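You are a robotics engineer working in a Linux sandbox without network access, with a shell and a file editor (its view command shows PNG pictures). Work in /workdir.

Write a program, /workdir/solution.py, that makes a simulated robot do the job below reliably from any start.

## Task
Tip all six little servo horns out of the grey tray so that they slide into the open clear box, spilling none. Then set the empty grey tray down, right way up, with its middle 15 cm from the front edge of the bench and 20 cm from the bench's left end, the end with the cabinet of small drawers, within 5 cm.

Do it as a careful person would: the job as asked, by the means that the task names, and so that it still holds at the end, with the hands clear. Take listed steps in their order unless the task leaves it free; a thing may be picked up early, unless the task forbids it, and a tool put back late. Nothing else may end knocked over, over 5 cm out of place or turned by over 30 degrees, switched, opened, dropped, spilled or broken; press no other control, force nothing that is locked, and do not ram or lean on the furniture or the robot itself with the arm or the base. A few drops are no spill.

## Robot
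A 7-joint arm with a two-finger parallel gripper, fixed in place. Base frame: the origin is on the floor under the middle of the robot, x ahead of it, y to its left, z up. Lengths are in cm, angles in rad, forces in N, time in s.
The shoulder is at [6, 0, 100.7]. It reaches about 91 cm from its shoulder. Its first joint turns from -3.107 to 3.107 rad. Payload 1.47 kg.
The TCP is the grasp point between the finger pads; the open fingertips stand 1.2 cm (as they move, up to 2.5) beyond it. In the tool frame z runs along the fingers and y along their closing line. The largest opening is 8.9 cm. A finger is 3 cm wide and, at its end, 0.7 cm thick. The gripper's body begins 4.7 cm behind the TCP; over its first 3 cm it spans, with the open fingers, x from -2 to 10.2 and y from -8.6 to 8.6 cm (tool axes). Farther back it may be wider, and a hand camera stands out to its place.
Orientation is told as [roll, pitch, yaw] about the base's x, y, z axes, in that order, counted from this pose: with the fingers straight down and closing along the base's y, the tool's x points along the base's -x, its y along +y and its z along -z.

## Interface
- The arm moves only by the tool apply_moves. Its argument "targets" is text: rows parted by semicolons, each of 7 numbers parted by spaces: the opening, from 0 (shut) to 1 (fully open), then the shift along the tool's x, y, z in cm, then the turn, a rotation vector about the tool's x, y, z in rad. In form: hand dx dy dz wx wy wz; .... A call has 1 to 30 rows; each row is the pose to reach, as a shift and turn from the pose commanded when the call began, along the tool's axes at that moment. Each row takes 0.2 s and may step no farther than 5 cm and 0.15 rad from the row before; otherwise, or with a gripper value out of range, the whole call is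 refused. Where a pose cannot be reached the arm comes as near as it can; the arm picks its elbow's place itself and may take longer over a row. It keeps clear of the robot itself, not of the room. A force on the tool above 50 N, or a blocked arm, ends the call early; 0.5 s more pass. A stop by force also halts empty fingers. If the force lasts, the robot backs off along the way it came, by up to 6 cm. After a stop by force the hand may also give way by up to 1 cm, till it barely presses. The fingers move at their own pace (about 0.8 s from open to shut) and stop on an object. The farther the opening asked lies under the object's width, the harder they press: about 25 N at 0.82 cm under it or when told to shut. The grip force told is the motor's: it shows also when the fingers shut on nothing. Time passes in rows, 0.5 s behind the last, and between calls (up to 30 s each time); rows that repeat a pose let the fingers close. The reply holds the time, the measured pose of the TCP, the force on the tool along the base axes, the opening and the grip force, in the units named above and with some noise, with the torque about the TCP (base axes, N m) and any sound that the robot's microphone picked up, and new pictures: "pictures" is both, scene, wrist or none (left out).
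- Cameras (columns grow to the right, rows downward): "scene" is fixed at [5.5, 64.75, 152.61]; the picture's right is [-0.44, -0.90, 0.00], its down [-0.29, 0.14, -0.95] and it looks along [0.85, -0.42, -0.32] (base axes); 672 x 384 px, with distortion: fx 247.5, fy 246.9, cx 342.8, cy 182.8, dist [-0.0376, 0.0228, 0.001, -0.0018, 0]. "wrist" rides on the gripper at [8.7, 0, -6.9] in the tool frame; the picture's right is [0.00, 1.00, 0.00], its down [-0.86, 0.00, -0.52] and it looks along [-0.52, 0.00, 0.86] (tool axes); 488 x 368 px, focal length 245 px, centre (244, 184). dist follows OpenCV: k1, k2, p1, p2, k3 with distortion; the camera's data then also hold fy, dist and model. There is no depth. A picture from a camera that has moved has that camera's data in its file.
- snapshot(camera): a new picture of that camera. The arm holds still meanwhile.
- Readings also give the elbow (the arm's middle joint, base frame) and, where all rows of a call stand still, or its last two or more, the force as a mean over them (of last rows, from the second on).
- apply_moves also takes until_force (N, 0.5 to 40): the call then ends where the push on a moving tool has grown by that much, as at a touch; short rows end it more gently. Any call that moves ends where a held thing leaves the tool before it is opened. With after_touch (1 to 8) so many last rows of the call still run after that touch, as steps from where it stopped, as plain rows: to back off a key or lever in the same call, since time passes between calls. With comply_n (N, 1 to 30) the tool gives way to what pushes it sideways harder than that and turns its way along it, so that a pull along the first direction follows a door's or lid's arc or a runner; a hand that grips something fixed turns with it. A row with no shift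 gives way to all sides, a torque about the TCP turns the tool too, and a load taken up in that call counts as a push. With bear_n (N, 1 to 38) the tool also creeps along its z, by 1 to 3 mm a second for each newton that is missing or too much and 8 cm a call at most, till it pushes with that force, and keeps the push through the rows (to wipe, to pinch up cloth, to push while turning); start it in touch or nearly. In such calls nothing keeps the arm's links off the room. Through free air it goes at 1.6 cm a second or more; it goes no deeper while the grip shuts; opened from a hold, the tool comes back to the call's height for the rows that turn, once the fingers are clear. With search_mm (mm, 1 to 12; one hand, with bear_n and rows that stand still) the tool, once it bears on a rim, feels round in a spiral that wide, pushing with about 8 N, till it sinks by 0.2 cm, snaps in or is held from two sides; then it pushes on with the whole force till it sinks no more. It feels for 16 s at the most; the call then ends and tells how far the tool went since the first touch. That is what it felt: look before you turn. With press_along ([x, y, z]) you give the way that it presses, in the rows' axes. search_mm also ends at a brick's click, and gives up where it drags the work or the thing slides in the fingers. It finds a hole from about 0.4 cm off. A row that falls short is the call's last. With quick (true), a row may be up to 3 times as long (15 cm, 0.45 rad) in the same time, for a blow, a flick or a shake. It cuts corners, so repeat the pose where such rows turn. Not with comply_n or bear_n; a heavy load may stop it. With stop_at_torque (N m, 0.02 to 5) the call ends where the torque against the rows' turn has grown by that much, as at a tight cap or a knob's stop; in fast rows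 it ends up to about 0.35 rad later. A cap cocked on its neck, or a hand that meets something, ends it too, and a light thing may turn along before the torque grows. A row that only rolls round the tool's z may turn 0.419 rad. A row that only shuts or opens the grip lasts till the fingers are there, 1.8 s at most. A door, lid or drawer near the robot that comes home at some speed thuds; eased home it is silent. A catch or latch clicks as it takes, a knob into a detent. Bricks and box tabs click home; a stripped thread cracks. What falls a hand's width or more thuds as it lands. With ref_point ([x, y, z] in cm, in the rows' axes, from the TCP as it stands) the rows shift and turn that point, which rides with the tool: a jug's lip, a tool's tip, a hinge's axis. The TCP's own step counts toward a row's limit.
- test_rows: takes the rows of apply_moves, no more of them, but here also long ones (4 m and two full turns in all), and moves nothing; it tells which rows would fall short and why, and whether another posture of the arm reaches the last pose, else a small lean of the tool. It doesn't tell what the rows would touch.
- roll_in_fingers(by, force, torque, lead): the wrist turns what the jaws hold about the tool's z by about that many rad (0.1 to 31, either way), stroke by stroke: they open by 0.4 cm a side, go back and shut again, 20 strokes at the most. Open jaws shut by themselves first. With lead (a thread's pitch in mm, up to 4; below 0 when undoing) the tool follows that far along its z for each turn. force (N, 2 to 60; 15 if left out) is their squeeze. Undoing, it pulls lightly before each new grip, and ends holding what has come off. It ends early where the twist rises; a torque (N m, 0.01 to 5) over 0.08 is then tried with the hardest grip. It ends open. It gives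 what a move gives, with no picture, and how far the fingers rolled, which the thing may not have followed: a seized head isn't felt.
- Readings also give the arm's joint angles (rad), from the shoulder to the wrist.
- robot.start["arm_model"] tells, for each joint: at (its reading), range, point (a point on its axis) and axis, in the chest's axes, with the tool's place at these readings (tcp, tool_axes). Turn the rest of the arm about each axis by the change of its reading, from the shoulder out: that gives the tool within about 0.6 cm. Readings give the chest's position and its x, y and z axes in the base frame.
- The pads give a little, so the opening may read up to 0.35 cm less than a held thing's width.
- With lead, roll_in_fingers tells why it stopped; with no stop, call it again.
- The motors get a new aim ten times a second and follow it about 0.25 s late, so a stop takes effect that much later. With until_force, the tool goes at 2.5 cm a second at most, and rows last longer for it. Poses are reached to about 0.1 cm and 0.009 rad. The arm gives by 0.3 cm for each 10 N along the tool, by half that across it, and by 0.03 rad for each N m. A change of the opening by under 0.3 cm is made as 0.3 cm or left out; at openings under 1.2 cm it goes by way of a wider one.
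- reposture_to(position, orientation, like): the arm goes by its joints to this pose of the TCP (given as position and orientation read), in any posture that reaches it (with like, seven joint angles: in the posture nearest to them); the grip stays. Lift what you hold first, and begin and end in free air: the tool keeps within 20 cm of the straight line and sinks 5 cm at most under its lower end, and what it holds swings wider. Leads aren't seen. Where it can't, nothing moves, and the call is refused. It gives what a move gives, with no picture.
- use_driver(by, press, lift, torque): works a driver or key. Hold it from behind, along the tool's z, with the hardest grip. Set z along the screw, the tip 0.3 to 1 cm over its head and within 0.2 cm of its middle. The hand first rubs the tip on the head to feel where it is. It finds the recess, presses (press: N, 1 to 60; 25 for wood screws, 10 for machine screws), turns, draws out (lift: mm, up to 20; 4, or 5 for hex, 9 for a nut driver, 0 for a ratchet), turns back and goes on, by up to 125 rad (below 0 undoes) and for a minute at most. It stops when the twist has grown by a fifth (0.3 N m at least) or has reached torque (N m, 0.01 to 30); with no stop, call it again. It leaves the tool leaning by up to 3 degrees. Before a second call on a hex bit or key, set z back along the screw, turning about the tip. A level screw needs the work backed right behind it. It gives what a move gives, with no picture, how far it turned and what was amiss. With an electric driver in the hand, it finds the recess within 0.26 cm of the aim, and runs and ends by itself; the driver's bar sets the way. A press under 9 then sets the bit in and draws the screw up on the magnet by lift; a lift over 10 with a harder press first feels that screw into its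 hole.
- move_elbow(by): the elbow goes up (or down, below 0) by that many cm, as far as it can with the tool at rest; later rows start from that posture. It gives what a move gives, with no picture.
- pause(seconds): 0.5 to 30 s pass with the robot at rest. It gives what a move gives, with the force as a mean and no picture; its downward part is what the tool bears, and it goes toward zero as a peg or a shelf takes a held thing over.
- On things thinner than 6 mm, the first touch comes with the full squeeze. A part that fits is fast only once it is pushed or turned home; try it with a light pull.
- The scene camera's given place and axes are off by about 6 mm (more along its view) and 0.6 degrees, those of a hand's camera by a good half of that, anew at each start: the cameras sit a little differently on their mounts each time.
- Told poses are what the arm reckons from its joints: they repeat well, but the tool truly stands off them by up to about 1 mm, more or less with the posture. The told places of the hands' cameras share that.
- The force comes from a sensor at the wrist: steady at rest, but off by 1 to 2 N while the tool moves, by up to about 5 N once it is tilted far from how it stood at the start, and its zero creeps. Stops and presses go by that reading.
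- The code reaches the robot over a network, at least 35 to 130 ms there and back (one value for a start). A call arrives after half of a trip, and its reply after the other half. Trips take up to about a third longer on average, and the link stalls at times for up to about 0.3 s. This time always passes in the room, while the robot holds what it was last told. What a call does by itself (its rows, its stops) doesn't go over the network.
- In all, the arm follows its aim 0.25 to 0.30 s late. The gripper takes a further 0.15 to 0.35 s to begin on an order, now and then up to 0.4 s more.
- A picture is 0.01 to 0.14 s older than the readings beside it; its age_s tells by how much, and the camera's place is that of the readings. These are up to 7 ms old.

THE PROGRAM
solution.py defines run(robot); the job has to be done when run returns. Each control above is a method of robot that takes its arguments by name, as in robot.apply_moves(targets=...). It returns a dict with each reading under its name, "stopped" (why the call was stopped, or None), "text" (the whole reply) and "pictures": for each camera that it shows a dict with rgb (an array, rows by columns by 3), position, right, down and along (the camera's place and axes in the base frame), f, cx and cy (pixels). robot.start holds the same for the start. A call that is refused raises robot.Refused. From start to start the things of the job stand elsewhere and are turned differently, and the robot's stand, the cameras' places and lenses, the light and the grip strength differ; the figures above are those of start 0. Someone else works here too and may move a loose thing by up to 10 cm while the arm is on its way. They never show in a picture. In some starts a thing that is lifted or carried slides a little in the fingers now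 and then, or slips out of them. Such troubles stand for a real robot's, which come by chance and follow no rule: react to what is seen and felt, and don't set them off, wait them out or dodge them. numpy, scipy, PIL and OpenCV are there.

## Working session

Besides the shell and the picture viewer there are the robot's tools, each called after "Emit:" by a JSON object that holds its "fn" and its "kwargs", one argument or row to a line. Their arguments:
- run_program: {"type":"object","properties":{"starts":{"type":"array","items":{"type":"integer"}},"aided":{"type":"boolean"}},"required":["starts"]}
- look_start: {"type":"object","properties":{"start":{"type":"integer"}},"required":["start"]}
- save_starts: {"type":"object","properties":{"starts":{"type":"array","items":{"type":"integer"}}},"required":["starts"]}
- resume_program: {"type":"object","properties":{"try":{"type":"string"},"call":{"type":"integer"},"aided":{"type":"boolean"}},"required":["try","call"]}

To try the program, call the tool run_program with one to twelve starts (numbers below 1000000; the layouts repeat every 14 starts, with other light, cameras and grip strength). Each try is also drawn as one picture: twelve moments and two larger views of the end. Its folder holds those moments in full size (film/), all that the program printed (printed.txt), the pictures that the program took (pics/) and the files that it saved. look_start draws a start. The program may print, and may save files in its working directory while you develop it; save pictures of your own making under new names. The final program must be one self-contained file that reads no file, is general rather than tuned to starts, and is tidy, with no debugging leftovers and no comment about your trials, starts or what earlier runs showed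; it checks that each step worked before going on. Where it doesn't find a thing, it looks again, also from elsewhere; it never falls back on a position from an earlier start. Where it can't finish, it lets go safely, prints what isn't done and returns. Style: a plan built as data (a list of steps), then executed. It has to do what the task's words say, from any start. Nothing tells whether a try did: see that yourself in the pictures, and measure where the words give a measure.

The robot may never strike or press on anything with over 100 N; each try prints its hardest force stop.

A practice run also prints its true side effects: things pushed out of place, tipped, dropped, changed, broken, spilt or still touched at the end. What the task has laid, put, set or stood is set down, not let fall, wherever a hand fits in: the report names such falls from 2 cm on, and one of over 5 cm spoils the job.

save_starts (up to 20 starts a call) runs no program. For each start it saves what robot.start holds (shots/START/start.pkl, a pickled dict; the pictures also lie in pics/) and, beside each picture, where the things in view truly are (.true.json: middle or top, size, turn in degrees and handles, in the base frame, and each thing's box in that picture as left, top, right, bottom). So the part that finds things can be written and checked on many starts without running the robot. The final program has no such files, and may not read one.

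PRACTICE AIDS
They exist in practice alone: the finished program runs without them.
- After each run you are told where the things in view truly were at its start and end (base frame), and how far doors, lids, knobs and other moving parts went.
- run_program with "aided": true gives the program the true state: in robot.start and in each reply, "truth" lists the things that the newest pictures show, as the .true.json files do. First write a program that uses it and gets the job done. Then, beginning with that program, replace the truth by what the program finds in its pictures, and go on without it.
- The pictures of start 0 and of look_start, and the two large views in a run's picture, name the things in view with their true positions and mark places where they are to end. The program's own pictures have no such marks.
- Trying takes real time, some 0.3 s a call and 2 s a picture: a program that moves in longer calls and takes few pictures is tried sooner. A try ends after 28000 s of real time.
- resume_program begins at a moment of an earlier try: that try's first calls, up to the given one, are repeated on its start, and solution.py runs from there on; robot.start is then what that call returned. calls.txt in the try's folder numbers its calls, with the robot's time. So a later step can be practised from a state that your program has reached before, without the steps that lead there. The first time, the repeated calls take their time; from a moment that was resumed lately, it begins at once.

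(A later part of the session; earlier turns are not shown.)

```bash
cd /workdir && ls && wc -l src/* && diff -r src src_v5 | head -150
```

```text
a.png
b.png
build.sh
final_sheet.py
inhand.pkl
inhand.py
inhand_res1.pkl
inhand_res2.pkl
kin.py
log.txt
pics
rep.py
runs
s0.png
sheet.py
shots
sol_dbg.py
solution.py
src
src_v1
src_v2
src_v3
src_v4
src_v5
start0
t_box.py
t_box2.py
t_boxh.py
t_boxvis.py
t_col.py
t_depth.py
t_diag.py
t_diag2.py
t_falls.py
t_hand.py
t_horn.py
t_horn2.py
t_horn3.py
t_horn4.py
t_horn5.py
t_inhand.py
t_inhand2.py
t_inhand3.py
t_lean.py
t_nogrip.py
t_nogrip2.py
t_plan.py
t_plan2.py
t_score.py
t_search.py
t_search2.py
t_spill.py
t_spill2.py
t_spill3.py
t_spill4.py
t_stress.py
t_stress2.py
t_stress3.py
t_truthspill.py
t_vis.py
tools_m.py
verify.py
w0.png
w1.png
   35 src/00_head.py
  132 src/10_geometry.py
  304 src/20_vision.py
  240 src/30_planning.py
   96 src/40_arm.py
  290 src/50_job.py
   65 src/x_aided.py
   57 src/x_debug.py
 1219 total
diff -r src/10_geometry.py src_v5/10_geometry.py
38,45d37
< def levelled(pose, height):
<     return standing(*pose[:2, 3], height, yaw_of(pose))
< 
< 
< def is_level(pose, within=5 * DEGREE):
<     return pose[2, 2] > np.cos(within)
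< 
< 
diff -r src/20_vision.py src_v5/20_vision.py
235,255d234
< def find_leaning(view, bench, pose, wide):
<     """Fit a tray that rests on the bench with its lowest corner; if wide, pose tells only roughly where."""
<     def poses(values):
<         rotation = turn(Z, values[..., 2]) @ turn(Y, values[..., 3]) @ turn(X, values[..., 4])
<         height = bench[2, 3] + np.abs(rotation[..., 2, :2]) @ TRAY[:2] / 2
<         return frame(rotation, np.stack([values[..., 0], values[..., 1], height], axis=-1))
< 
<     guesses = np.r_[pose[:2, 3], Rotation.from_matrix(pose[:3, :3]).as_euler("ZYX")][None]
<     if wide:
<         slides, slopes = np.arange(-3, 3.1, 1), np.arange(-40, 41, 10) * DEGREE
<         guesses = guesses + grid(slides, slides, [-0.2, -0.1, 0, 0.1, 0.2], slopes, slopes).reshape(-1, 5)
<         guesses = guesses[np.argsort(-rim_score(view, poses(guesses), 0.6))[:12]]
<     fits = []
<     for guess in guesses:
<         for band in (0.4, 0.2, 0.12):
<             steps = band * np.array([0.5, 0.5, 0.06, 0.15, 0.15])
<             guess, score = climb(lambda v: rim_score(view, poses(v), band), guess, steps, 0)
<         fits.append(Sighting(poses(guess), score))
<     return max(fits, key=lambda fit: fit.score)
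< 
< 
```

```bash
cd /workdir && cat build.sh && for f in src/00* src/10*; do echo "#### $f"; cat $f; done
```

```text
cd /workdir
python3 - "$@" <<'P'
import sys,glob
parts=[open(f).read().strip('\n') for f in sorted(glob.glob('src/[0-9]*.py'))]
s='\n\n\n'.join(parts)+'\n'
if len(sys.argv)>1: s+=open('src/x_debug.py').read()
open('solution.py','w').write(s)
P
python3 -c "import solution"
#### src/00_head.py
"""Tip the servo horns from the grey tray into the clear box, then put the tray in its place.

Lengths are in cm and angles in rad. The frame of the tray and of the box has its origin in the
middle of the underside, x along the long side and z up.
"""
import itertools
from collections import namedtuple

import cv2
import numpy as np
from scipy import ndimage
from scipy.spatial.transform import Rotation

X, Y, Z = np.eye(3)
DEGREE = np.pi / 180

# The job and its things.
GOAL_FROM_FRONT, GOAL_FROM_LEFT = 15.0, 20.0
TRAY = (15.0, 10.0, 2.2)
TRAY_WALL = 0.4
BOX = (16.2, 9.0, 6.1)

# The hand, in tool axes.
FINGERS_DOWN = np.diag([-1.0, 1.0, -1.0])
FINGER_CORNER = np.array([-1.5, 0.0, 2.5])
FINGERS_OUTLINE = [[1.7, side * y, z] for side in (1, -1)  # as the camera sees them when nearly shut
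                   for y, z in [(1.9, 2.9), (2.6, -0.3), (3.2, -2.2), (6.5, -4.0), (9.0, -5.5)][::side]]
CAMERA_PLACE = np.array([8.7, 0.0, -6.9])
SIGHT_LEAN = 0.285   # between the fingers and a line of sight that passes well clear of them
HAND_BALLS = np.array([  # x, y, z and radius of the balls that enclose it behind the fingers
    [0, 2.2, -2.5, 2.0], [0, -2.2, -2.5, 2.0], [0, 4.0, -6.5, 2.3], [0, -4.0, -6.5, 2.3],
    [0, 0, -8, 3.8], [0, 2, -12, 4.2], [0, -2, -12, 4.2], [0, 0, -17, 4.8], [0, 0, -22, 5.0],
    [-4.5, 0, -10.5, 2.8], [6, 0, -10.5, 1.5], [9.3, 0, -7.9, 2.2]])
LINK_RADIUS = 5.5

#### src/10_geometry.py
# ---------------------------------------------------------------- geometry

def turn(axis, angle):
    """Rotations (..., 3, 3) about one axis, by an angle or an array of angles."""
    x, y, z = axis
    k = np.array([[0, -z, y], [z, 0, -x], [-y, x, 0]], float)
    angle = np.asarray(angle, float)[..., None, None]
    return np.eye(3) + np.sin(angle) * k + (1 - np.cos(angle)) * (k @ k)


def frame(rotation, origin):
    """Poses (..., 4, 4) from rotations and origins."""
    origin = np.asarray(origin, float)
    pose = np.zeros(np.broadcast_shapes(rotation.shape[:-2], origin.shape[:-1]) + (4, 4))
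    pose[..., :3, :3] = rotation
    pose[..., :3, 3] = origin
    pose[..., 3, 3] = 1
    return pose


def carried(pose, points):
    """Points (n, 3) given in a frame, in the axes that the frame's pose is given in."""
    return np.asarray(points, float) @ np.swapaxes(pose[..., :3, :3], -1, -2) + pose[..., None, :3, 3]


def shifted(pose, by):
    return frame(pose[..., :3, :3], pose[..., :3, 3] + by)


def standing(x, y, z, yaw):
    return frame(turn(Z, yaw), [x, y, z])


def yaw_of(pose):
    return np.arctan2(pose[1, 0], pose[0, 0])


def levelled(pose, height):
    return standing(*pose[:2, 3], height, yaw_of(pose))


def is_level(pose, within=5 * DEGREE):
    return pose[2, 2] > np.cos(within)


def wrapped(angle, period=2 * np.pi):
    return (angle + period / 2) % period - period / 2


def rotvec(rotation):
    flat = Rotation.from_matrix(rotation.reshape(-1, 3, 3)).as_rotvec()
    return flat.reshape(rotation.shape[:-1])


def apart(a, b):
    """Distance and angle between two poses."""
    return (np.linalg.norm(b[:3, 3] - a[:3, 3]),
            np.linalg.norm(rotvec(a[:3, :3].T @ b[:3, :3])))


def between(a, b, count):
    """The count poses that lead evenly from a (left out) to b."""
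    part = np.arange(1, count + 1)[:, None] / count
    spin = Rotation.from_rotvec(part * rotvec(a[:3, :3].T @ b[:3, :3])).as_matrix()
    return frame(a[:3, :3] @ spin, a[:3, 3] + part * (b[:3, 3] - a[:3, 3]))


def block_corners(size):
    return np.array(list(itertools.product((-0.5, 0.5), (-0.5, 0.5), (0, 1)))) * size


def gap_to_block(points, pose, size):
    """Distance of points from a block that stands on the origin of pose; below 0 inside."""
    local = (points - pose[:3, 3]) @ pose[:3, :3] - [0, 0, size[2] / 2]
    out = np.abs(local) - np.array(size) / 2
    return np.linalg.norm(np.maximum(out, 0), axis=-1) + np.minimum(out.max(axis=-1), 0)


class Kinematics:
    """Foretells the arm's joints along many tool paths at once."""

    def __init__(self, start):
        model = start["arm_model"]
        chest = frame(np.array(start["chest axes"]).T, start["chest position"])
        self.at = np.array(model["at"])
        self.limits = np.array(model["range"])
        self.points = carried(chest, model["point"])
        axes = np.array(model["axis"]) @ chest[:3, :3].T
        self.axes = axes / np.linalg.norm(axes, axis=1, keepdims=True)
        self.tool = chest @ frame(np.array(model["tool_axes"]).T, model["tcp"])
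        bent = np.tile(self.at, (100, 1))
        bent[:, 3] = np.linspace(*self.limits[3], 100)
        self.span = np.linalg.norm(self.forward(bent)[1][:, 5] - self.points[0], axis=1).max()

    def forward(self, joints):
        """Tool poses (n, 4, 4), joint places and joint axes (n, 7, 3) for joints (n, 7)."""
        pose = np.tile(np.eye(4), (len(joints), 1, 1))
        places, axes = [], []
        for point, axis, angle in zip(self.points, self.axes, (joints - self.at).T):
            places.append(pose[:, :3, :3] @ point + pose[:, :3, 3])
            axes.append(pose[:, :3, :3] @ axis)
            spin = turn(axis, angle)
            pose = pose @ frame(spin, point - spin @ point)
        return pose @ self.tool, np.stack(places, 1), np.stack(axes, 1)

    def follow(self, joints, paths):
        """Joints, joint places and misses (cm) along paths (n, m, 4, 4), by least joint motion."""
        lever = 30.0
        joints = np.broadcast_to(joints, (len(paths), 7)).copy()
        pose, places, axes = self.forward(joints)
        trace = []
        for aim in np.swapaxes(paths, 0, 1):
            for _ in range(3):
                spin = np.cross(pose[:, :3, :3], aim[:, :3, :3], axis=1).sum(axis=2) / 2
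                error = np.hstack([aim[:, :3, 3] - pose[:, :3, 3], lever * spin])
                effect = np.concatenate([np.cross(axes, pose[:, None, :3, 3] - places), lever * axes], 2)
                gram = np.swapaxes(effect, 1, 2) @ effect + 0.5 * np.eye(6)
                change = (effect @ np.linalg.solve(gram, error[..., None]))[..., 0]
                joints = np.clip(joints + np.clip(change, -0.4, 0.4), *self.limits.T)
                pose, places, axes = self.forward(joints)
            trace.append((joints, places, np.linalg.norm(error, axis=1)))
        return [np.stack(column, 1) for column in zip(*trace)]

    def relaxed(self, pose):
        """Joints for a tool pose with the elbow up and the hand's camera outward; None if out of reach."""
        ahead, left, _ = pose[:3, 3] - self.points[0]
        seed = np.array([[np.arctan2(left, ahead), 0.2, 0, 1.7, 0, 1.0, 0]])
        angles, _, misses = self.follow(seed, between(self.forward(seed)[0][0], pose, 16)[None])
        room = np.minimum(angles[0, -1] - self.limits[:, 0], self.limits[:, 1] - angles[0, -1]).min()
        wrist = self.forward(angles[:, -1])[1][0, 5]
        slack = self.span - np.linalg.norm(wrist - self.points[0])
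        return angles[0, -1] if misses[0, -1] < 0.1 and room > 0.1 and slack > 0.8 else None
```

```bash
cd /workdir && for f in src/20*; do echo "#### $f"; cat $f; done
```

```text
#### src/20_vision.py
# ---------------------------------------------------------------- vision

# blue and spread: how much bluer a thing is than the wood; white: how much bluer a white horn is than its floor
Kind = namedtuple("Kind", "name size rounding taper blue spread white")
TRAY_KIND = Kind("grey tray", TRAY, 0.7, 0.0, 0.35, 0.17, -0.05)
BOX_KIND = Kind("clear box", BOX, 2.4, 0.8, 0.16, 0.13, 0.06)
Sighting = namedtuple("Sighting", "pose score")
SURE = 0.6    # the score from which a thing counts as seen
DARK = -0.7   # the log brightness under which a thing counts as black


class View:
    """A picture of the hand's camera, as maps of log blueness and log brightness."""

    def __init__(self, picture, tool, mount_error=np.zeros(3)):
        axes = np.column_stack([picture[name] for name in ("right", "down", "along")])
        self.camera = frame(axes, picture["position"] + tool[:3, :3] @ mount_error)
        self.tool = tool
        self.focal = picture["f"]
        self.centre = np.array([picture["cx"], picture["cy"]]) - 0.5
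        rgb = cv2.GaussianBlur(picture["rgb"].astype(np.float32), (0, 0), 1.0) + 8
        self.blue = np.log(rgb[..., 2] / rgb[..., 0])
        self.light = np.log(rgb.mean(axis=2) / np.median(rgb))
        self.hide(self.pixels(carried(tool, FINGERS_OUTLINE)))

    def hide(self, polygon):
        hidden = cv2.fillPoly(np.zeros(self.blue.shape, np.uint8), [polygon.astype(np.int32)], 1) > 0
        self.blue[hidden] = self.light[hidden] = np.nan

    def hide_thing(self, pose, size, margin):
        corners = block_corners(np.add(size, 2 * margin)) - margin * Z
        self.hide(cv2.convexHull(self.pixels(carried(pose, corners)).astype(np.int32)))

    def pixels(self, points):
        local = (points - self.camera[:3, 3]) @ self.camera[:3, :3]
        return self.centre + self.focal * local[..., :2] / np.maximum(local[..., 2:], 1e-3)

    def at(self, channel, points):
        """The values of a map at points of the room; nan where these aren't seen."""
        place = self.pixels(points)
        return ndimage.map_coordinates(channel, [place[..., 1], place[..., 0]], order=1, cval=np.nan)


def grid(*ranges):
    return np.stack(np.meshgrid(*ranges, indexing="ij"), axis=-1)


def level_grid(middle, half_x, half_y, step):
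    return middle + grid(np.arange(-half_x, half_x, step), np.arange(-half_y, half_y, step), [0.0])[:, :, 0]


def outline(kind, spacing):
    """Points round a thing's rim, at height 0, and their outward normals."""
    half = np.array(kind.size[:2]) / 2 - kind.rounding
    points, normals = [], []
    for quarter in range(4):
        spin = turn(Z, quarter * np.pi / 2)
        out, along = half[quarter % 2], half[1 - quarter % 2]
        for across in np.linspace(-along, along, int(2 * along / spacing) + 2):
            points.append(spin @ [out, across, 0])
            normals.append(spin @ X)
        points.append(spin @ [out, along, 0])
        normals.append(spin @ turn(Z, np.pi / 4) @ X)
    return np.array(points) + kind.rounding * np.array(normals), np.array(normals)


def mean_seen(values, least):
    """The mean along the last axis; a share of at least least counts, seen or not."""
    seen = np.isfinite(values).sum(axis=-1)
    return np.nansum(values, axis=-1) / np.maximum(seen, least * values.shape[-1])


def silhouette_score(view, wood, kind, poses, band, least=0.7):
    """From 0 to 1: how well a thing at these poses stands out from the wood, band cm to each side."""
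    rim, normals = outline(kind, max(2.5 * band, 0.6))
    top, foot = rim + kind.size[2] * Z, rim - kind.taper * normals
    eye = carried(np.linalg.inv(poses), [view.camera[:3, 3]])
    facing = ((eye - top) * (normals - kind.taper / kind.size[2] * Z)).sum(axis=-1, keepdims=True) > 0
    edge = np.where(facing, foot, top)
    inside, outside = (view.at(view.blue, carried(poses, edge + way * band * normals)) - wood for way in (-1, 1))
    outside[outside > 0.45] = np.nan   # an edge before something blue tells nothing
    likeness = np.exp(-((inside - kind.blue) / kind.spread) ** 4)
    floor = carried(poses, 0.6 * foot[::2])
    unlike = ((view.at(view.light, floor) < DARK)
              | (np.abs(view.at(view.blue, floor) - wood - kind.blue) > kind.spread))
    return (mean_seen(likeness * np.tanh(1.5 * (inside - outside) / kind.blue), least)
            * np.minimum(1.3 * (1 - unlike.mean(axis=-1)), 1))


def climb(score, values, steps, halvings):
    """Climb to the nearest top of score(values (n, k)); gives the values and their score."""
    values, steps = np.array(values, float), np.array(steps, float)
    moves = np.array(list(itertools.product(*[(0, -1, 1) if step else (0,) for step in steps])))
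    for _ in range(60):
        scores = score(values + moves * steps)
        best = scores.argmax()
        values = values + moves[best] * steps
        if best == 0:
            if not halvings:
                break
            halvings, steps = halvings - 1, steps / 2
    return values, scores[best]


def upright(values):
    return frame(turn(Z, values[..., 3]), values[..., :3])


def refine(view, wood, kind, pose, free_height=False, least=0.7):
    """Fit an upright thing to the picture, from a pose within a cm or two of it."""
    values = np.r_[pose[:3, 3], yaw_of(pose)]
    finest = 1.8 * np.linalg.norm(view.camera[:3, 3] - values[:3]) / view.focal
    scores = []
    for band, halvings in ((1.0, 0), (0.6, 1), (finest, 3)):
        steps = band * np.array([0.5, 0.5, free_height, 0.07])
        values, score = climb(lambda v: silhouette_score(view, wood, kind, upright(v), band, least),
                              values, steps, halvings)
        scores.append(score)
    return Sighting(upright(values), scores[1])


def shows_at(view, wood, kind, pose):
    """Whether the visible part of a mostly hidden thing's outline fits a pose."""
    offsets = grid([-0.3, 0, 0.3], [-0.3, 0, 0.3], [0.0], [-0.03, 0, 0.03]).reshape(-1, 4)
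    poses = upright(np.r_[pose[:3, 3], yaw_of(pose)] + offsets)
    return silhouette_score(view, wood, kind, poses, 0.4, least=0.15).max() > SURE


def search(view, wood, kind, middle, half_x, half_y):
    """The best match for an upright thing within a level rectangle."""
    values = grid(np.arange(-half_x, half_x + 1, 1.5), np.arange(-half_y, half_y + 1, 1.5), [0.0],
                  np.arange(0, 180, 15) * DEGREE).reshape(-1, 4) + np.r_[middle, 0]
    scores = np.concatenate([silhouette_score(view, wood, kind, upright(part), 1.2)
                             for part in np.array_split(values, len(values) // 4000 + 1)])
    sightings = []
    for _ in range(4):
        best = values[scores.argmax()]
        sightings.append(refine(view, wood, kind, upright(best)))
        scores[(np.linalg.norm(values[:, :2] - best[:2], axis=1) < 3)
               & (np.abs(wrapped(values[:, 3] - best[3], np.pi)) < 0.5)] = -1
    return max(sightings, key=lambda sighting: sighting.score)


def wood_blueness(view):
    """The bench top is the least blue of the large surfaces."""
    seen = view.blue[np.isfinite(view.blue)]
    return float(np.median(seen[seen < np.percentile(seen, 12) + 0.06]))


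def bench_height(views, wood):
    """The height at which two pictures of the bench's grain agree best, and how well they do."""
    middle = (views[0].camera[:3, 3] + views[1].camera[:3, 3]) / 2

    def agreement(height):
        points = level_grid(np.r_[middle[:2] + [10, 0], height], 25, 35, 0.3)
        grains, bare = [], True
        for view in views:
            light = view.at(view.light, points)
            bare = bare & ndimage.binary_erosion(view.at(view.blue, points) < wood + 0.08, iterations=4)
            light = np.nan_to_num(light)
            grains.append(np.clip(light - ndimage.gaussian_filter(light, 2), -0.03, 0.03))
        return np.corrcoef(grains[0][bare], grains[1][bare])[0, 1] if bare.sum() > 2000 else 0.0

    heights = np.arange(middle[2] - 75, middle[2] - 30, 0.5)
    scores = np.array([agreement(height) for height in heights])
    return heights[scores.argmax()], scores.max()


def edge_line(along, across):
    """Slope and offset of the line that most points lie on, and how many they are."""
    offsets = across - np.linspace(-0.4, 0.4, 81)[:, None] * along
    near = (np.abs(offsets[:, None, :] - offsets[:, ::5, None]) < 0.6).reshape(-1, len(along))
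    near = near[near.sum(axis=1).argmax()]
    return (*np.polyfit(along[near], across[near], 1), near.sum())


def bench_frame(view, wood, height):
    """The bench's frame: at its front left top corner, x to the back. None unless both edges show."""
    step = 0.4
    points = level_grid(np.r_[view.camera[:2, 3], height], 45, 60, step)
    blue = view.at(view.blue, points) - wood
    parts, count = ndimage.label(ndimage.binary_opening(blue < 0.085, iterations=2))
    if not count:
        return None
    top = parts == 1 + np.bincount(parts.ravel())[1:].argmax()
    seen = np.isfinite(blue)
    rows, columns = top.argmax(axis=0), top.shape[1] - 1 - top[:, ::-1].argmax(axis=1)
    front = [points[r, c] for c, r in enumerate(rows) if r > 3 and seen[r - 4, c]]
    left = [points[r, c] for r, c in enumerate(columns) if c + 4 < top.shape[1] and seen[r, c + 4]]
    if min(len(front), len(left)) < 15 / step:
        return None
    front, left = np.array(front), np.array(left)
    lean, ahead, on_front = edge_line(front[:, 1], front[:, 0])
    skew, aside, on_left = edge_line(left[:, 0], left[:, 1])
    if min(on_front, on_left) < 15 / step or abs(lean + skew) > 0.08:
        return None
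    corner = np.linalg.solve([[1, -lean], [-skew, 1]], [ahead, aside])
    return standing(*corner, height, -np.arctan(lean))


def rim_score(view, poses, band):
    """From 0 to 1: how well the tray's pale rim shows at these poses, before any background."""
    rim, normals = outline(TRAY_KIND, max(2.5 * band, 0.4))
    rim = rim + TRAY[2] * Z

    def step(channel, inner, outer):
        return (view.at(channel, carried(poses, rim + inner * normals))
                - view.at(channel, carried(poses, rim + outer * normals)))

    outer_edge = np.hypot(step(view.blue, -band, band) / 0.15, step(view.light, -band, band) / 0.5)
    inner_edge = step(view.light, min(band - TRAY_WALL, -TRAY_WALL / 2), -TRAY_WALL - band) / 0.2
    return mean_seen(0.7 * np.tanh(outer_edge) + 0.3 * np.tanh(inner_edge), least=0.5)


def find_in_hand(view, grip):
    """The tray's pose in the fingers; it may have slid and turned in the plane of their pads."""
    pinch = carried(grip, [FINGER_CORNER])[0] + Z
    expected = view.tool @ np.linalg.inv(grip)

    def poses(values):
        spin = turn(Y, values[..., 3])
        return expected @ frame(spin, pinch + values[..., :3] - spin @ pinch)

    slides = np.arange(-1.8, 1.9, 0.3)
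    values = grid(slides, [0.0], slides, np.arange(-24, 25, 3) * DEGREE).reshape(-1, 4)
    scores = rim_score(view, poses(values), 0.3)
    fits = []
    for guess in (np.zeros(4), *values[np.argsort(-scores)[:6]]):
        guess, _ = climb(lambda v: rim_score(view, poses(v), 0.2), guess, [0.1, 0.1, 0.1, 0.02], 0)
        fits.append(climb(lambda v: rim_score(view, poses(v), 0.12), guess, [0.06, 0.06, 0.06, 0.01], 1))
    best, score = max(fits, key=lambda fit: fit[1])
    return Sighting(poses(best), score)


def find_leaning(view, bench, pose, wide):
    """Fit a tray that rests on the bench with its lowest corner; if wide, pose tells only roughly where."""
    def poses(values):
        rotation = turn(Z, values[..., 2]) @ turn(Y, values[..., 3]) @ turn(X, values[..., 4])
        height = bench[2, 3] + np.abs(rotation[..., 2, :2]) @ TRAY[:2] / 2
        return frame(rotation, np.stack([values[..., 0], values[..., 1], height], axis=-1))

    guesses = np.r_[pose[:2, 3], Rotation.from_matrix(pose[:3, :3]).as_euler("ZYX")][None]
    if wide:
        slides, slopes = np.arange(-3, 3.1, 1), np.arange(-40, 41, 10) * DEGREE
        guesses = guesses + grid(slides, slides, [-0.2, -0.1, 0, 0.1, 0.2], slopes, slopes).reshape(-1, 5)
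        guesses = guesses[np.argsort(-rim_score(view, poses(guesses), 0.6))[:12]]
    fits = []
    for guess in guesses:
        for band in (0.4, 0.2, 0.12):
            steps = band * np.array([0.5, 0.5, 0.06, 0.15, 0.15])
            guess, score = climb(lambda v: rim_score(view, poses(v), band), guess, steps, 0)
        fits.append(Sighting(poses(guess), score))
    return max(fits, key=lambda fit: fit.score)


def horn_mask(view, points, wanted, white):
    """Where on a level mm grid a black horn shows, or a white one that is so much bluer than the ground."""
    light, blue = view.at(view.light, points), view.at(view.blue, points)
    seen = wanted & np.isfinite(light)
    if not seen.any():
        return seen
    light = light[tuple(ndimage.distance_transform_edt(~seen, return_distances=False, return_indices=True))]
    contrast = light - ndimage.median_filter(light, 25, mode="nearest")
    spots = (contrast < -0.5) | ((contrast > 0.12) & ((blue - np.median(blue[seen])) / white > 1))
    parts, _ = ndimage.label(spots & seen)
    return (parts > 0) & (np.bincount(parts.ravel()) >= 25)[parts]


def horn_spots(view, pose, kind):
    """Points (n, 3) on the floor of a tray or box, in its frame, at which a horn shows."""
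    half = np.array(kind.size[:2]) / 2 - kind.taper - TRAY_WALL
    points = level_grid(0.6 * Z, *(half - 0.15), 0.1)
    wanted = True
    if kind is TRAY_KIND:   # its walls hide some of the floor
        eye = carried(np.linalg.inv(pose), [view.camera[:3, 3]])[0]
        at_rim = points + (eye - points) * (TRAY[2] - 0.6) / (eye[2] - 0.6)
        wanted = np.all(np.abs(at_rim[..., :2]) < half - 0.25, axis=-1)
    return points[horn_mask(view, carried(pose, points), wanted, kind.white)]


class Clutter:
    """Where on the bench there is something other than bare wood and the known things."""
    STEP = 0.5

    def __init__(self, views, wood, bench, known):
        self.bench = bench
        local = grid(np.arange(0, 60, self.STEP), -np.arange(0, 120, self.STEP), [0.0])[:, :, 0]
        points = carried(bench, local)
        bare = (local[..., 0] < 2) | (local[..., 1] > -2)
        for view in views:
            blue, light = view.at(view.blue, points) - wood, view.at(view.light, points)
            plain = np.abs(blue) < 0.09
            glare = (np.abs(blue - 0.1) < 0.15) & (light > np.median(light[plain]) + 0.15)
            bare |= plain | glare
        for pose, size in known:
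            bare |= gap_to_block(points, pose, size) < 3
        self.gaps = self.STEP * ndimage.distance_transform_edt(~ndimage.binary_opening(~bare))

    def gap(self, points):
        """The level distance of points from the nearest clutter."""
        cells = ((points - self.bench[:3, 3]) @ self.bench[:3, :2]) * [1, -1] / self.STEP
        within = np.clip(cells, 0, np.array(self.gaps.shape) - 1).astype(int)
        return np.hypot(self.gaps[within[..., 0], within[..., 1]],
                        self.STEP * np.linalg.norm(np.minimum(cells, 0), axis=-1))
```

```bash
cd /workdir && for f in src/30* src/40*; do echo "#### $f"; cat $f; done
```

```text
#### src/30_planning.py
# ---------------------------------------------------------------- planning

CLUTTER_HEIGHT = 6.5         # allowed for whatever else stands near the bench's front
LOW, HIGH = 3.0, BOX[2] + 2.5   # of the carried tray's underside: over bare bench, and over the box
HOVER = 9.0                  # of the hand over its grip, for a last look
FALL_LINE = 30 * DEGREE      # between the tray's long side and the way that the horns slide
LIP_BACK = 1.5               # of the lip, behind the box's middle
TILTS = np.array([10, 50, 85, 122]) * DEGREE   # arrived, horns gathered, aimed, emptied
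LIP_GAPS = np.array([2.5, 2.0, 0.9, 0.7])      # between the tray's lowest corner and the box's rim
LEANS = np.array([45, 35, 55]) * DEGREE        # of the hand at the tray's wall, the best first
PINCH_PLACES = np.arange(-4, 3.1, 0.25)        # along that wall, from its middle
EDGE_MARGIN = 10.0           # between the carried tray's middle and the bench's edges, where it can be had
UNFIT = 1000.0               # the cost of a path that lacks the least room

Site = namedtuple("Site", "bench clutter box")
Pickup = namedtuple("Pickup", "cost tray grip")


def grips_on_wall(side, lean):
    """Tool poses in the tray's frame, one for each of PINCH_PLACES on a long wall, leaning back from the lip."""
    rotation = turn(Y, -lean) @ turn(Z, np.pi) @ FINGERS_DOWN
    corners = PINCH_PLACES[:, None] * X + [0, side * (TRAY[1] - TRAY_WALL) / 2, TRAY_WALL + 0.1]
    return frame(rotation, corners - rotation @ FINGER_CORNER)


def side_of(grip):
    return np.sign(grip[1, 3])


def depth_of(grip):
    """How far the fingers reach down the wall."""
    return TRAY[2] - carried(grip, [FINGER_CORNER])[0, 2]


def pinch_costs(side, horns):
    """The cost of each of PINCH_PLACES: least near the tray's balance point and clear of the horns."""
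    near_wall = horns[side * horns[:, 1] > TRAY[1] / 2 - TRAY_WALL - 1.6]
    return 0.3 * np.abs(PINCH_PLACES) + 3 * (np.abs(near_wall[:, 0] - PINCH_PLACES[:, None]) < 0.8).any(axis=1)


def lip_of(side):
    """The corner that the horns leave by, across from the grip."""
    return np.array([TRAY[0] / 2 - 0.2, -side * (TRAY[1] / 2 - 0.2), TRAY[2]])


def tipped(side, states):
    """Tray poses for states (..., 5): the lip's x and y, the tray's least z, heading and tilt."""
    rotation = turn(Z, states[..., 3]) @ turn(Y, states[..., 4]) @ turn(Z, side * FALL_LINE)
    lip = states[..., :3] + TRAY[2] * np.maximum(np.cos(states[..., 4:]), 0) * Z
    return frame(rotation, lip - rotation @ lip_of(side))


def state_of(side, tray):
    axes = tray[:3, :3] @ turn(Z, -side * FALL_LINE)
    heading, tilt = np.arctan2(-axes[0, 1], axes[1, 1]), np.arctan2(-axes[2, 0], axes[2, 2])
    return np.r_[carried(tray, [lip_of(side)])[0] - TRAY[2] * max(np.cos(tilt), 0) * Z, heading, tilt]


def legs_of(side, states, counts):
    """The legs of a way through states (..., k, 5), as counts[i] tray poses on leg i."""
    legs = []
    for i, count in enumerate(counts):
        part = np.arange(1, count + 1)[:, None] / count
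        legs.append(tipped(side, states[..., i, None, :] * (1 - part) + states[..., i + 1, None, :] * part))
    return legs


def on_bench(site, points):
    """Points in the bench's frame."""
    return (points - site.bench[:3, 3]) @ site.bench[:3, :3]


def clutter_room(site, points):
    above = np.maximum(points[..., 2] - site.bench[2, 3] - CLUTTER_HEIGHT, 0)
    return np.hypot(site.clutter.gap(points), above)


def tray_room(site, trays):
    """The gap between trays (..., 4, 4) and the box or the clutter, whichever is nearer."""
    floor = grid(np.linspace(-0.5, 0.5, 7), np.linspace(-0.5, 0.5, 5), [0.0]).reshape(-1, 3) * TRAY
    points = carried(trays, np.vstack([floor, block_corners(TRAY)]))
    return np.minimum(gap_to_block(points, site.box, BOX), clutter_room(site, points)).min(axis=-1)


def edge_cost(site, trays, margin):
    """Grows as the tray's middle comes nearer than margin to the bench's edges."""
    behind, left, _ = np.moveaxis(on_bench(site, trays[..., :3, 3]), -1, 0)
    return np.maximum(margin - np.minimum(behind, -left), 0)


def shortfall(room, least, ample):
    """A cost for each row of rooms: 0 if all are ample, growing as one shrinks, UNFIT below the least."""
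    room = room.reshape(len(room), -1).min(axis=1)
    return 5 * np.maximum((ample - room) / (ample - least), 0) ** 2 + UNFIT * (room < least)


def strain(kinematics, joints, paths, site):
    """The cost of each tool path (n, m, 4, 4) in reach and clearance, and the joints at its end."""
    angles, places, misses = kinematics.follow(joints, paths)
    shoulder, elbow, wrist, flange = kinematics.points[0], places[:, :, 3], places[:, :, 5], places[:, :, 6]
    links = np.stack([wrist, flange, (elbow + 3 * wrist) / 4, (elbow + wrist) / 2], axis=2)
    balls = np.concatenate([carried(paths, HAND_BALLS[:, :3]), links], axis=2)
    radii = np.r_[HAND_BALLS[:, 3], [LINK_RADIUS] * links.shape[2]]
    behind, _, height = np.moveaxis(on_bench(site, balls), -1, 0)
    limits = kinematics.limits
    rooms = (  # each with the least and with an ample amount of it
        (np.hypot(np.minimum(behind, 0), np.maximum(height, 0)) - radii, 1.5, 4.5),
        (clutter_room(site, balls) - radii, 0.0, 2.0),
        (gap_to_block(balls, site.box, BOX) - radii, 0.7, 3.0),
        (np.linalg.norm(balls[:, :, :-2, :2] - shoulder[:2], axis=-1), 17.0, 22.0),
        (np.minimum(angles - limits[:, 0], limits[:, 1] - angles), 0.08, 0.45),
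        (kinematics.span - np.linalg.norm(wrist - shoulder, axis=-1), 0.3, 3.0),
        (-np.abs(np.diff(angles, axis=1)), -0.6, -0.25),
        (-misses, -0.3, -0.1))
    return sum(shortfall(*room) for room in rooms), angles[:, -1]


def lift_path(tray, site):
    """Tray poses: just off the bench, then away from its edge and from the box."""
    shifts = np.array([[x, y, 1.5] for x in (0, -2, 2, 4, 6) for y in (0, -2, 2)])
    choices = shifted(tray, shifts)
    costs = (2 * np.maximum(2.5 - tray_room(site, choices), 0) + edge_cost(site, choices, EDGE_MARGIN)
             + 0.2 * np.linalg.norm(shifts[:, :2], axis=1))
    return choices[[0, costs.argmin()]]


def heading_choices(heading, box):
    """Headings (n, 4) for a pour that begins from this one, and the cost of each; across the box is best."""
    choices, costs = [], []
    across, step = yaw_of(box) + np.pi / 2, 15 * DEGREE
    for first in heading + np.arange(-8, 9, 2) * step:
        lasts = first + wrapped(across - first, step) + np.arange(-11, 12) * step
        for last, early in itertools.product(lasts, (0.3, 0.65, 1)):
            choices.append([first, first + early * (last - first), last, last])
            costs.append((wrapped(last - across, np.pi) / (20 * DEGREE)) ** 2 + 0.2 * abs(first - heading)
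                         + 0.5 * (1 - early) * abs(last - first))
    return np.array(choices), np.array(costs)


def last_free(site, side, start, ends):
    """The states (n, 5) up to which a low, level tray has room on its straight ways to the ends."""
    ways = start + np.linspace(0, 1, 16)[:, None] * (ends[:, None] - start)
    ways[..., 2], ways[..., 4] = site.bench[2, 3] + LOW, 0
    free = np.cumprod(tray_room(site, tipped(side, ways[:, 1:])) > 1.8, axis=1)
    return ways[np.arange(len(ways)), free.sum(axis=1)]


def plan_pour(kinematics, joints, grip, tray, site):
    """The cost and the legs of the best pour: bring, rise, and one leg to each of TILTS.

    The full tray is kept low over the bare bench for as long as it can be, where a slip does no harm.
    """
    side, box = side_of(grip), site.box
    now = state_of(side, tray)
    headings, costs = heading_choices(now[3], box)
    last = headings[:, -1:]
    columns = (box[0, 3] - LIP_BACK * np.cos(last), box[1, 3] - LIP_BACK * np.sin(last),
               box[2, 3] + BOX[2] + LIP_GAPS, headings, TILTS)
    pours = np.stack(np.broadcast_arrays(*columns), axis=-1)
    beside = last_free(site, side, now, pours[:, 0])
    approaches = np.stack(np.broadcast_arrays(now, beside, beside + [0, 0, HIGH - LOW, 0, 0]), axis=1)
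    states = np.concatenate([approaches, pours], axis=1)
    legs = legs_of(side, states, (8, 2, 6, 12, 12, 6))
    paths = np.concatenate(legs, axis=1)
    aloft = np.concatenate([legs[1][:, -1:], *legs[2:]], axis=1)[..., :3, 3]
    costs += (strain(kinematics, joints, paths @ grip, site)[0]
              + 0.3 * np.linalg.norm(np.diff(aloft, axis=1), axis=-1).sum(axis=1)
              + 0.4 * edge_cost(site, paths, EDGE_MARGIN).max(axis=1))
    return costs.min(), legs_of(side, states[costs.argmin()], (10, 2, 4, 14, 10, 18))


def plan_placing(kinematics, joints, grip, tray, site, places, place_costs):
    """The cost and the legs of the best way to over one of the places: rise, clear the box, arrive."""
    side = side_of(grip)
    now = state_of(side, tray)
    states, costs = [], []
    turns = np.arange(-160, 161, 20) * DEGREE
    shapes = [(LOW, 0.5), (HIGH, 0.6), (HIGH, 1.0)]   # the height of travel, and for how much of the way
    for (place, cost), angle, (height, share) in itertools.product(zip(places, place_costs), turns, shapes):
        heading = now[3] + angle
        end = np.r_[place + turn(Z, heading + side * FALL_LINE) @ lip_of(side) * [1, 1, 0], heading, 0]
        risen = np.r_[now[:2], max(now[2], place[2] + height), now[3], min(now[4], TILTS[1])]
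        clear = risen + share * (end - risen)
        clear[2] = place[2] + height
        states.append([now, risen, clear, end + [0, 0, LOW, 0, 0], end])
        costs.append(cost + 0.5 * abs(angle) + 0.1 * height * share)
    states = np.array(states)
    paths = np.concatenate(legs_of(side, states, (3, 12, 8, 1)), axis=1)
    room = tray_room(site, paths)
    costs += (strain(kinematics, joints, paths @ grip, site)[0]
              + 0.4 * edge_cost(site, paths, EDGE_MARGIN).max(axis=1)
              + shortfall(room[:, 3:], 0.8, 2.0) + shortfall(room[:, -1], 1.0, 4.0))
    return costs.min(), legs_of(side, states[costs.argmin()], (3, 12, 8))


def goal_of(bench):
    return carried(bench, [[GOAL_FROM_FRONT, -GOAL_FROM_LEFT, 0]])[0]


def plan_to_goal(kinematics, joints, grip, tray, site):
    shifts = np.array([[0, 0, 0], [-2, 0, 0], [2, 0, 0], [0, 2, 0], [-1.4, 1.4, 0]])
    return plan_placing(kinematics, joints, grip, tray, site, goal_of(site.bench) + shifts,
                        np.linalg.norm(shifts, axis=1))


def plan_to_free_place(kinematics, joints, grip, tray, site):
    left = on_bench(site, tray[:3, 3])[1]
    places = grid([11.0, 17.0], np.minimum(left + np.arange(-16, 33, 8), -12), [0.0]).reshape(-1, 3)
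    places = carried(site.bench, places)
    return plan_placing(kinematics, joints, grip, tray, site, places,
                        0.3 * np.linalg.norm(places[:, :2] - tray[:2, 3], axis=1))


def free_below(kinematics, joints, grip, tray, site):
    """Whether the tray can be stood on the bench right where it is."""
    below = standing(*tray[:2, 3], site.bench[2, 3], yaw_of(tray))
    return (tray[2, 2] > np.cos(15 * DEGREE) and tray_room(site, below) > 0.8 and not edge_cost(site, below, 6)
            and strain(kinematics, joints, (between(tray, below, 4) @ grip)[None], site)[0][0] < UNFIT)


def plan_pickup(kinematics, tray, horns, site, plan_onward):
    """The grip with which the arm has most room for the lift and for what follows it, or None."""
    pickups = []
    for half_turns, side, lean in itertools.product((0, 1), (1, -1), LEANS):
        spin = turn(Z, half_turns * np.pi)
        pose = tray @ frame(spin, [0, 0, 0])
        grips, costs = grips_on_wall(side, lean), pinch_costs(side, horns @ spin)
        hover = shifted(pose, HOVER * Z)
        joints = kinematics.relaxed(hover @ grips[costs.argmin()])
        if joints is None:
            continue
        lift = lift_path(pose, site)
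        path = np.concatenate([[hover], between(hover, pose, 4), lift])
        strains, ends = strain(kinematics, joints, path @ grips[:, None], site)
        costs += strains + abs(lean - LEANS[0]) / (10 * DEGREE)
        best = costs.argmin()
        if costs[best] < UNFIT:
            onward, _ = plan_onward(kinematics, ends[best], grips[best], lift[-1], site)
            pickups.append(Pickup(costs[best] + onward, pose, grips[best]))
    return min((pickup for pickup in pickups if pickup.cost < UNFIT), key=lambda p: p.cost, default=None)
#### src/40_arm.py
# ---------------------------------------------------------------- the arm

READY = 0.17   # the opening that fits round the tray's wall


class Trouble(Exception):
    """A step did not work out."""


def evenly(start, waypoints, step, swing):
    """Poses through the waypoints that lie less than step cm and swing rad apart."""
    poses = []
    for last, waypoint in zip([start, *waypoints], waypoints):
        distance, angle = apart(last, waypoint)
        poses.extend(between(last, waypoint, int(max(distance / step, angle / swing)) + 1))
    return np.array(poses)


class Arm:
    """Moves the tool through poses given in the base frame."""

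    def __init__(self, robot):
        self.robot = robot
        self.kinematics = Kinematics(robot.start)
        self.reading = robot.start
        self.opening = 1.0
        self.mount_error = np.zeros(3)   # of the hand's camera, in tool axes

    @property
    def tool(self):
        spin = Rotation.from_euler("xyz", self.reading["orientation"]).as_matrix()
        return frame(spin @ FINGERS_DOWN, self.reading["position"])

    @property
    def joints(self):
        return np.array(self.reading["joint angles"])

    @property
    def pinching(self):
        return self.opening == 0 and self.reading["width"] > 0.1

    def send(self, poses, **options):
        """One call of rows; gives the reason if it was stopped."""
        steps = np.linalg.inv(self.tool) @ poses
        table = np.c_[np.full(len(steps), self.opening), steps[:, :3, 3], rotvec(steps[:, :3, :3])]
        rows = "; ".join(" ".join(f"{value:.4f}" for value in row) for row in table)
        try:
            self.reading = self.robot.apply_moves(targets=rows, **options)
        except self.robot.Refused as refusal:
            raise Trouble(f"a move was refused ({refusal})") from refusal
        return self.reading["stopped"]

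    def expect(self, pose, stopped):
        distance, angle = apart(self.tool, pose)
        if stopped or distance > 1.0 or angle > 0.06:
            raise Trouble(stopped or "the arm fell short of its aim")

    def drive(self, waypoints, step=3.0, swing=0.12):
        poses = evenly(self.tool, waypoints, step, swing)
        for batch in np.array_split(poses, -(-len(poses) // 22)):
            self.expect(batch[-1], self.send(evenly(self.tool, batch, 4.9, 0.145)))

    def feel_down(self, depth, step, force):
        """Sink by at most depth, step cm a row; True if something was touched."""
        poses = evenly(self.tool, [shifted(self.tool, -depth * Z)], step, 1.0)
        return any(self.send(batch, until_force=force) for batch in np.array_split(poses, -(-len(poses) // 30)))

    def set_opening(self, opening):
        self.opening = opening
        self.send(np.array([self.tool] * 2))

    def settle_at(self, pose):
        """Go through free air to a pose, in a relaxed posture; False if it is out of reach."""
        joints = self.kinematics.relaxed(pose)
        if joints is None:
            return False
        angles = Rotation.from_matrix(pose[:3, :3] @ FINGERS_DOWN).as_euler("xyz")
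        try:
            self.reading = self.robot.reposture_to(position=pose[:3, 3].tolist(), orientation=angles.tolist(),
                                                   like=joints.tolist())
        except self.robot.Refused:
            return False
        self.expect(pose, self.reading["stopped"])
        return True

    def view(self):
        return View(self.robot.snapshot(camera="wrist")["pictures"]["wrist"], self.tool, self.mount_error)

    def look_at(self, target, distance, yaw=0.0, slant=0.0):
        """A view that has the target clear of the fingers, or None; slant 0 is from straight above."""
        for lean in slant + np.arange(0, 0.7, 0.15):
            rotation = turn(Z, yaw) @ turn(Y, -lean - SIGHT_LEAN) @ turn(Z, np.pi) @ FINGERS_DOWN
            camera = target - distance * turn(Z, yaw) @ turn(Y, -lean) @ -Z
            if self.settle_at(frame(rotation, camera - rotation @ CAMERA_PLACE)):
                return self.view()
        return None
```

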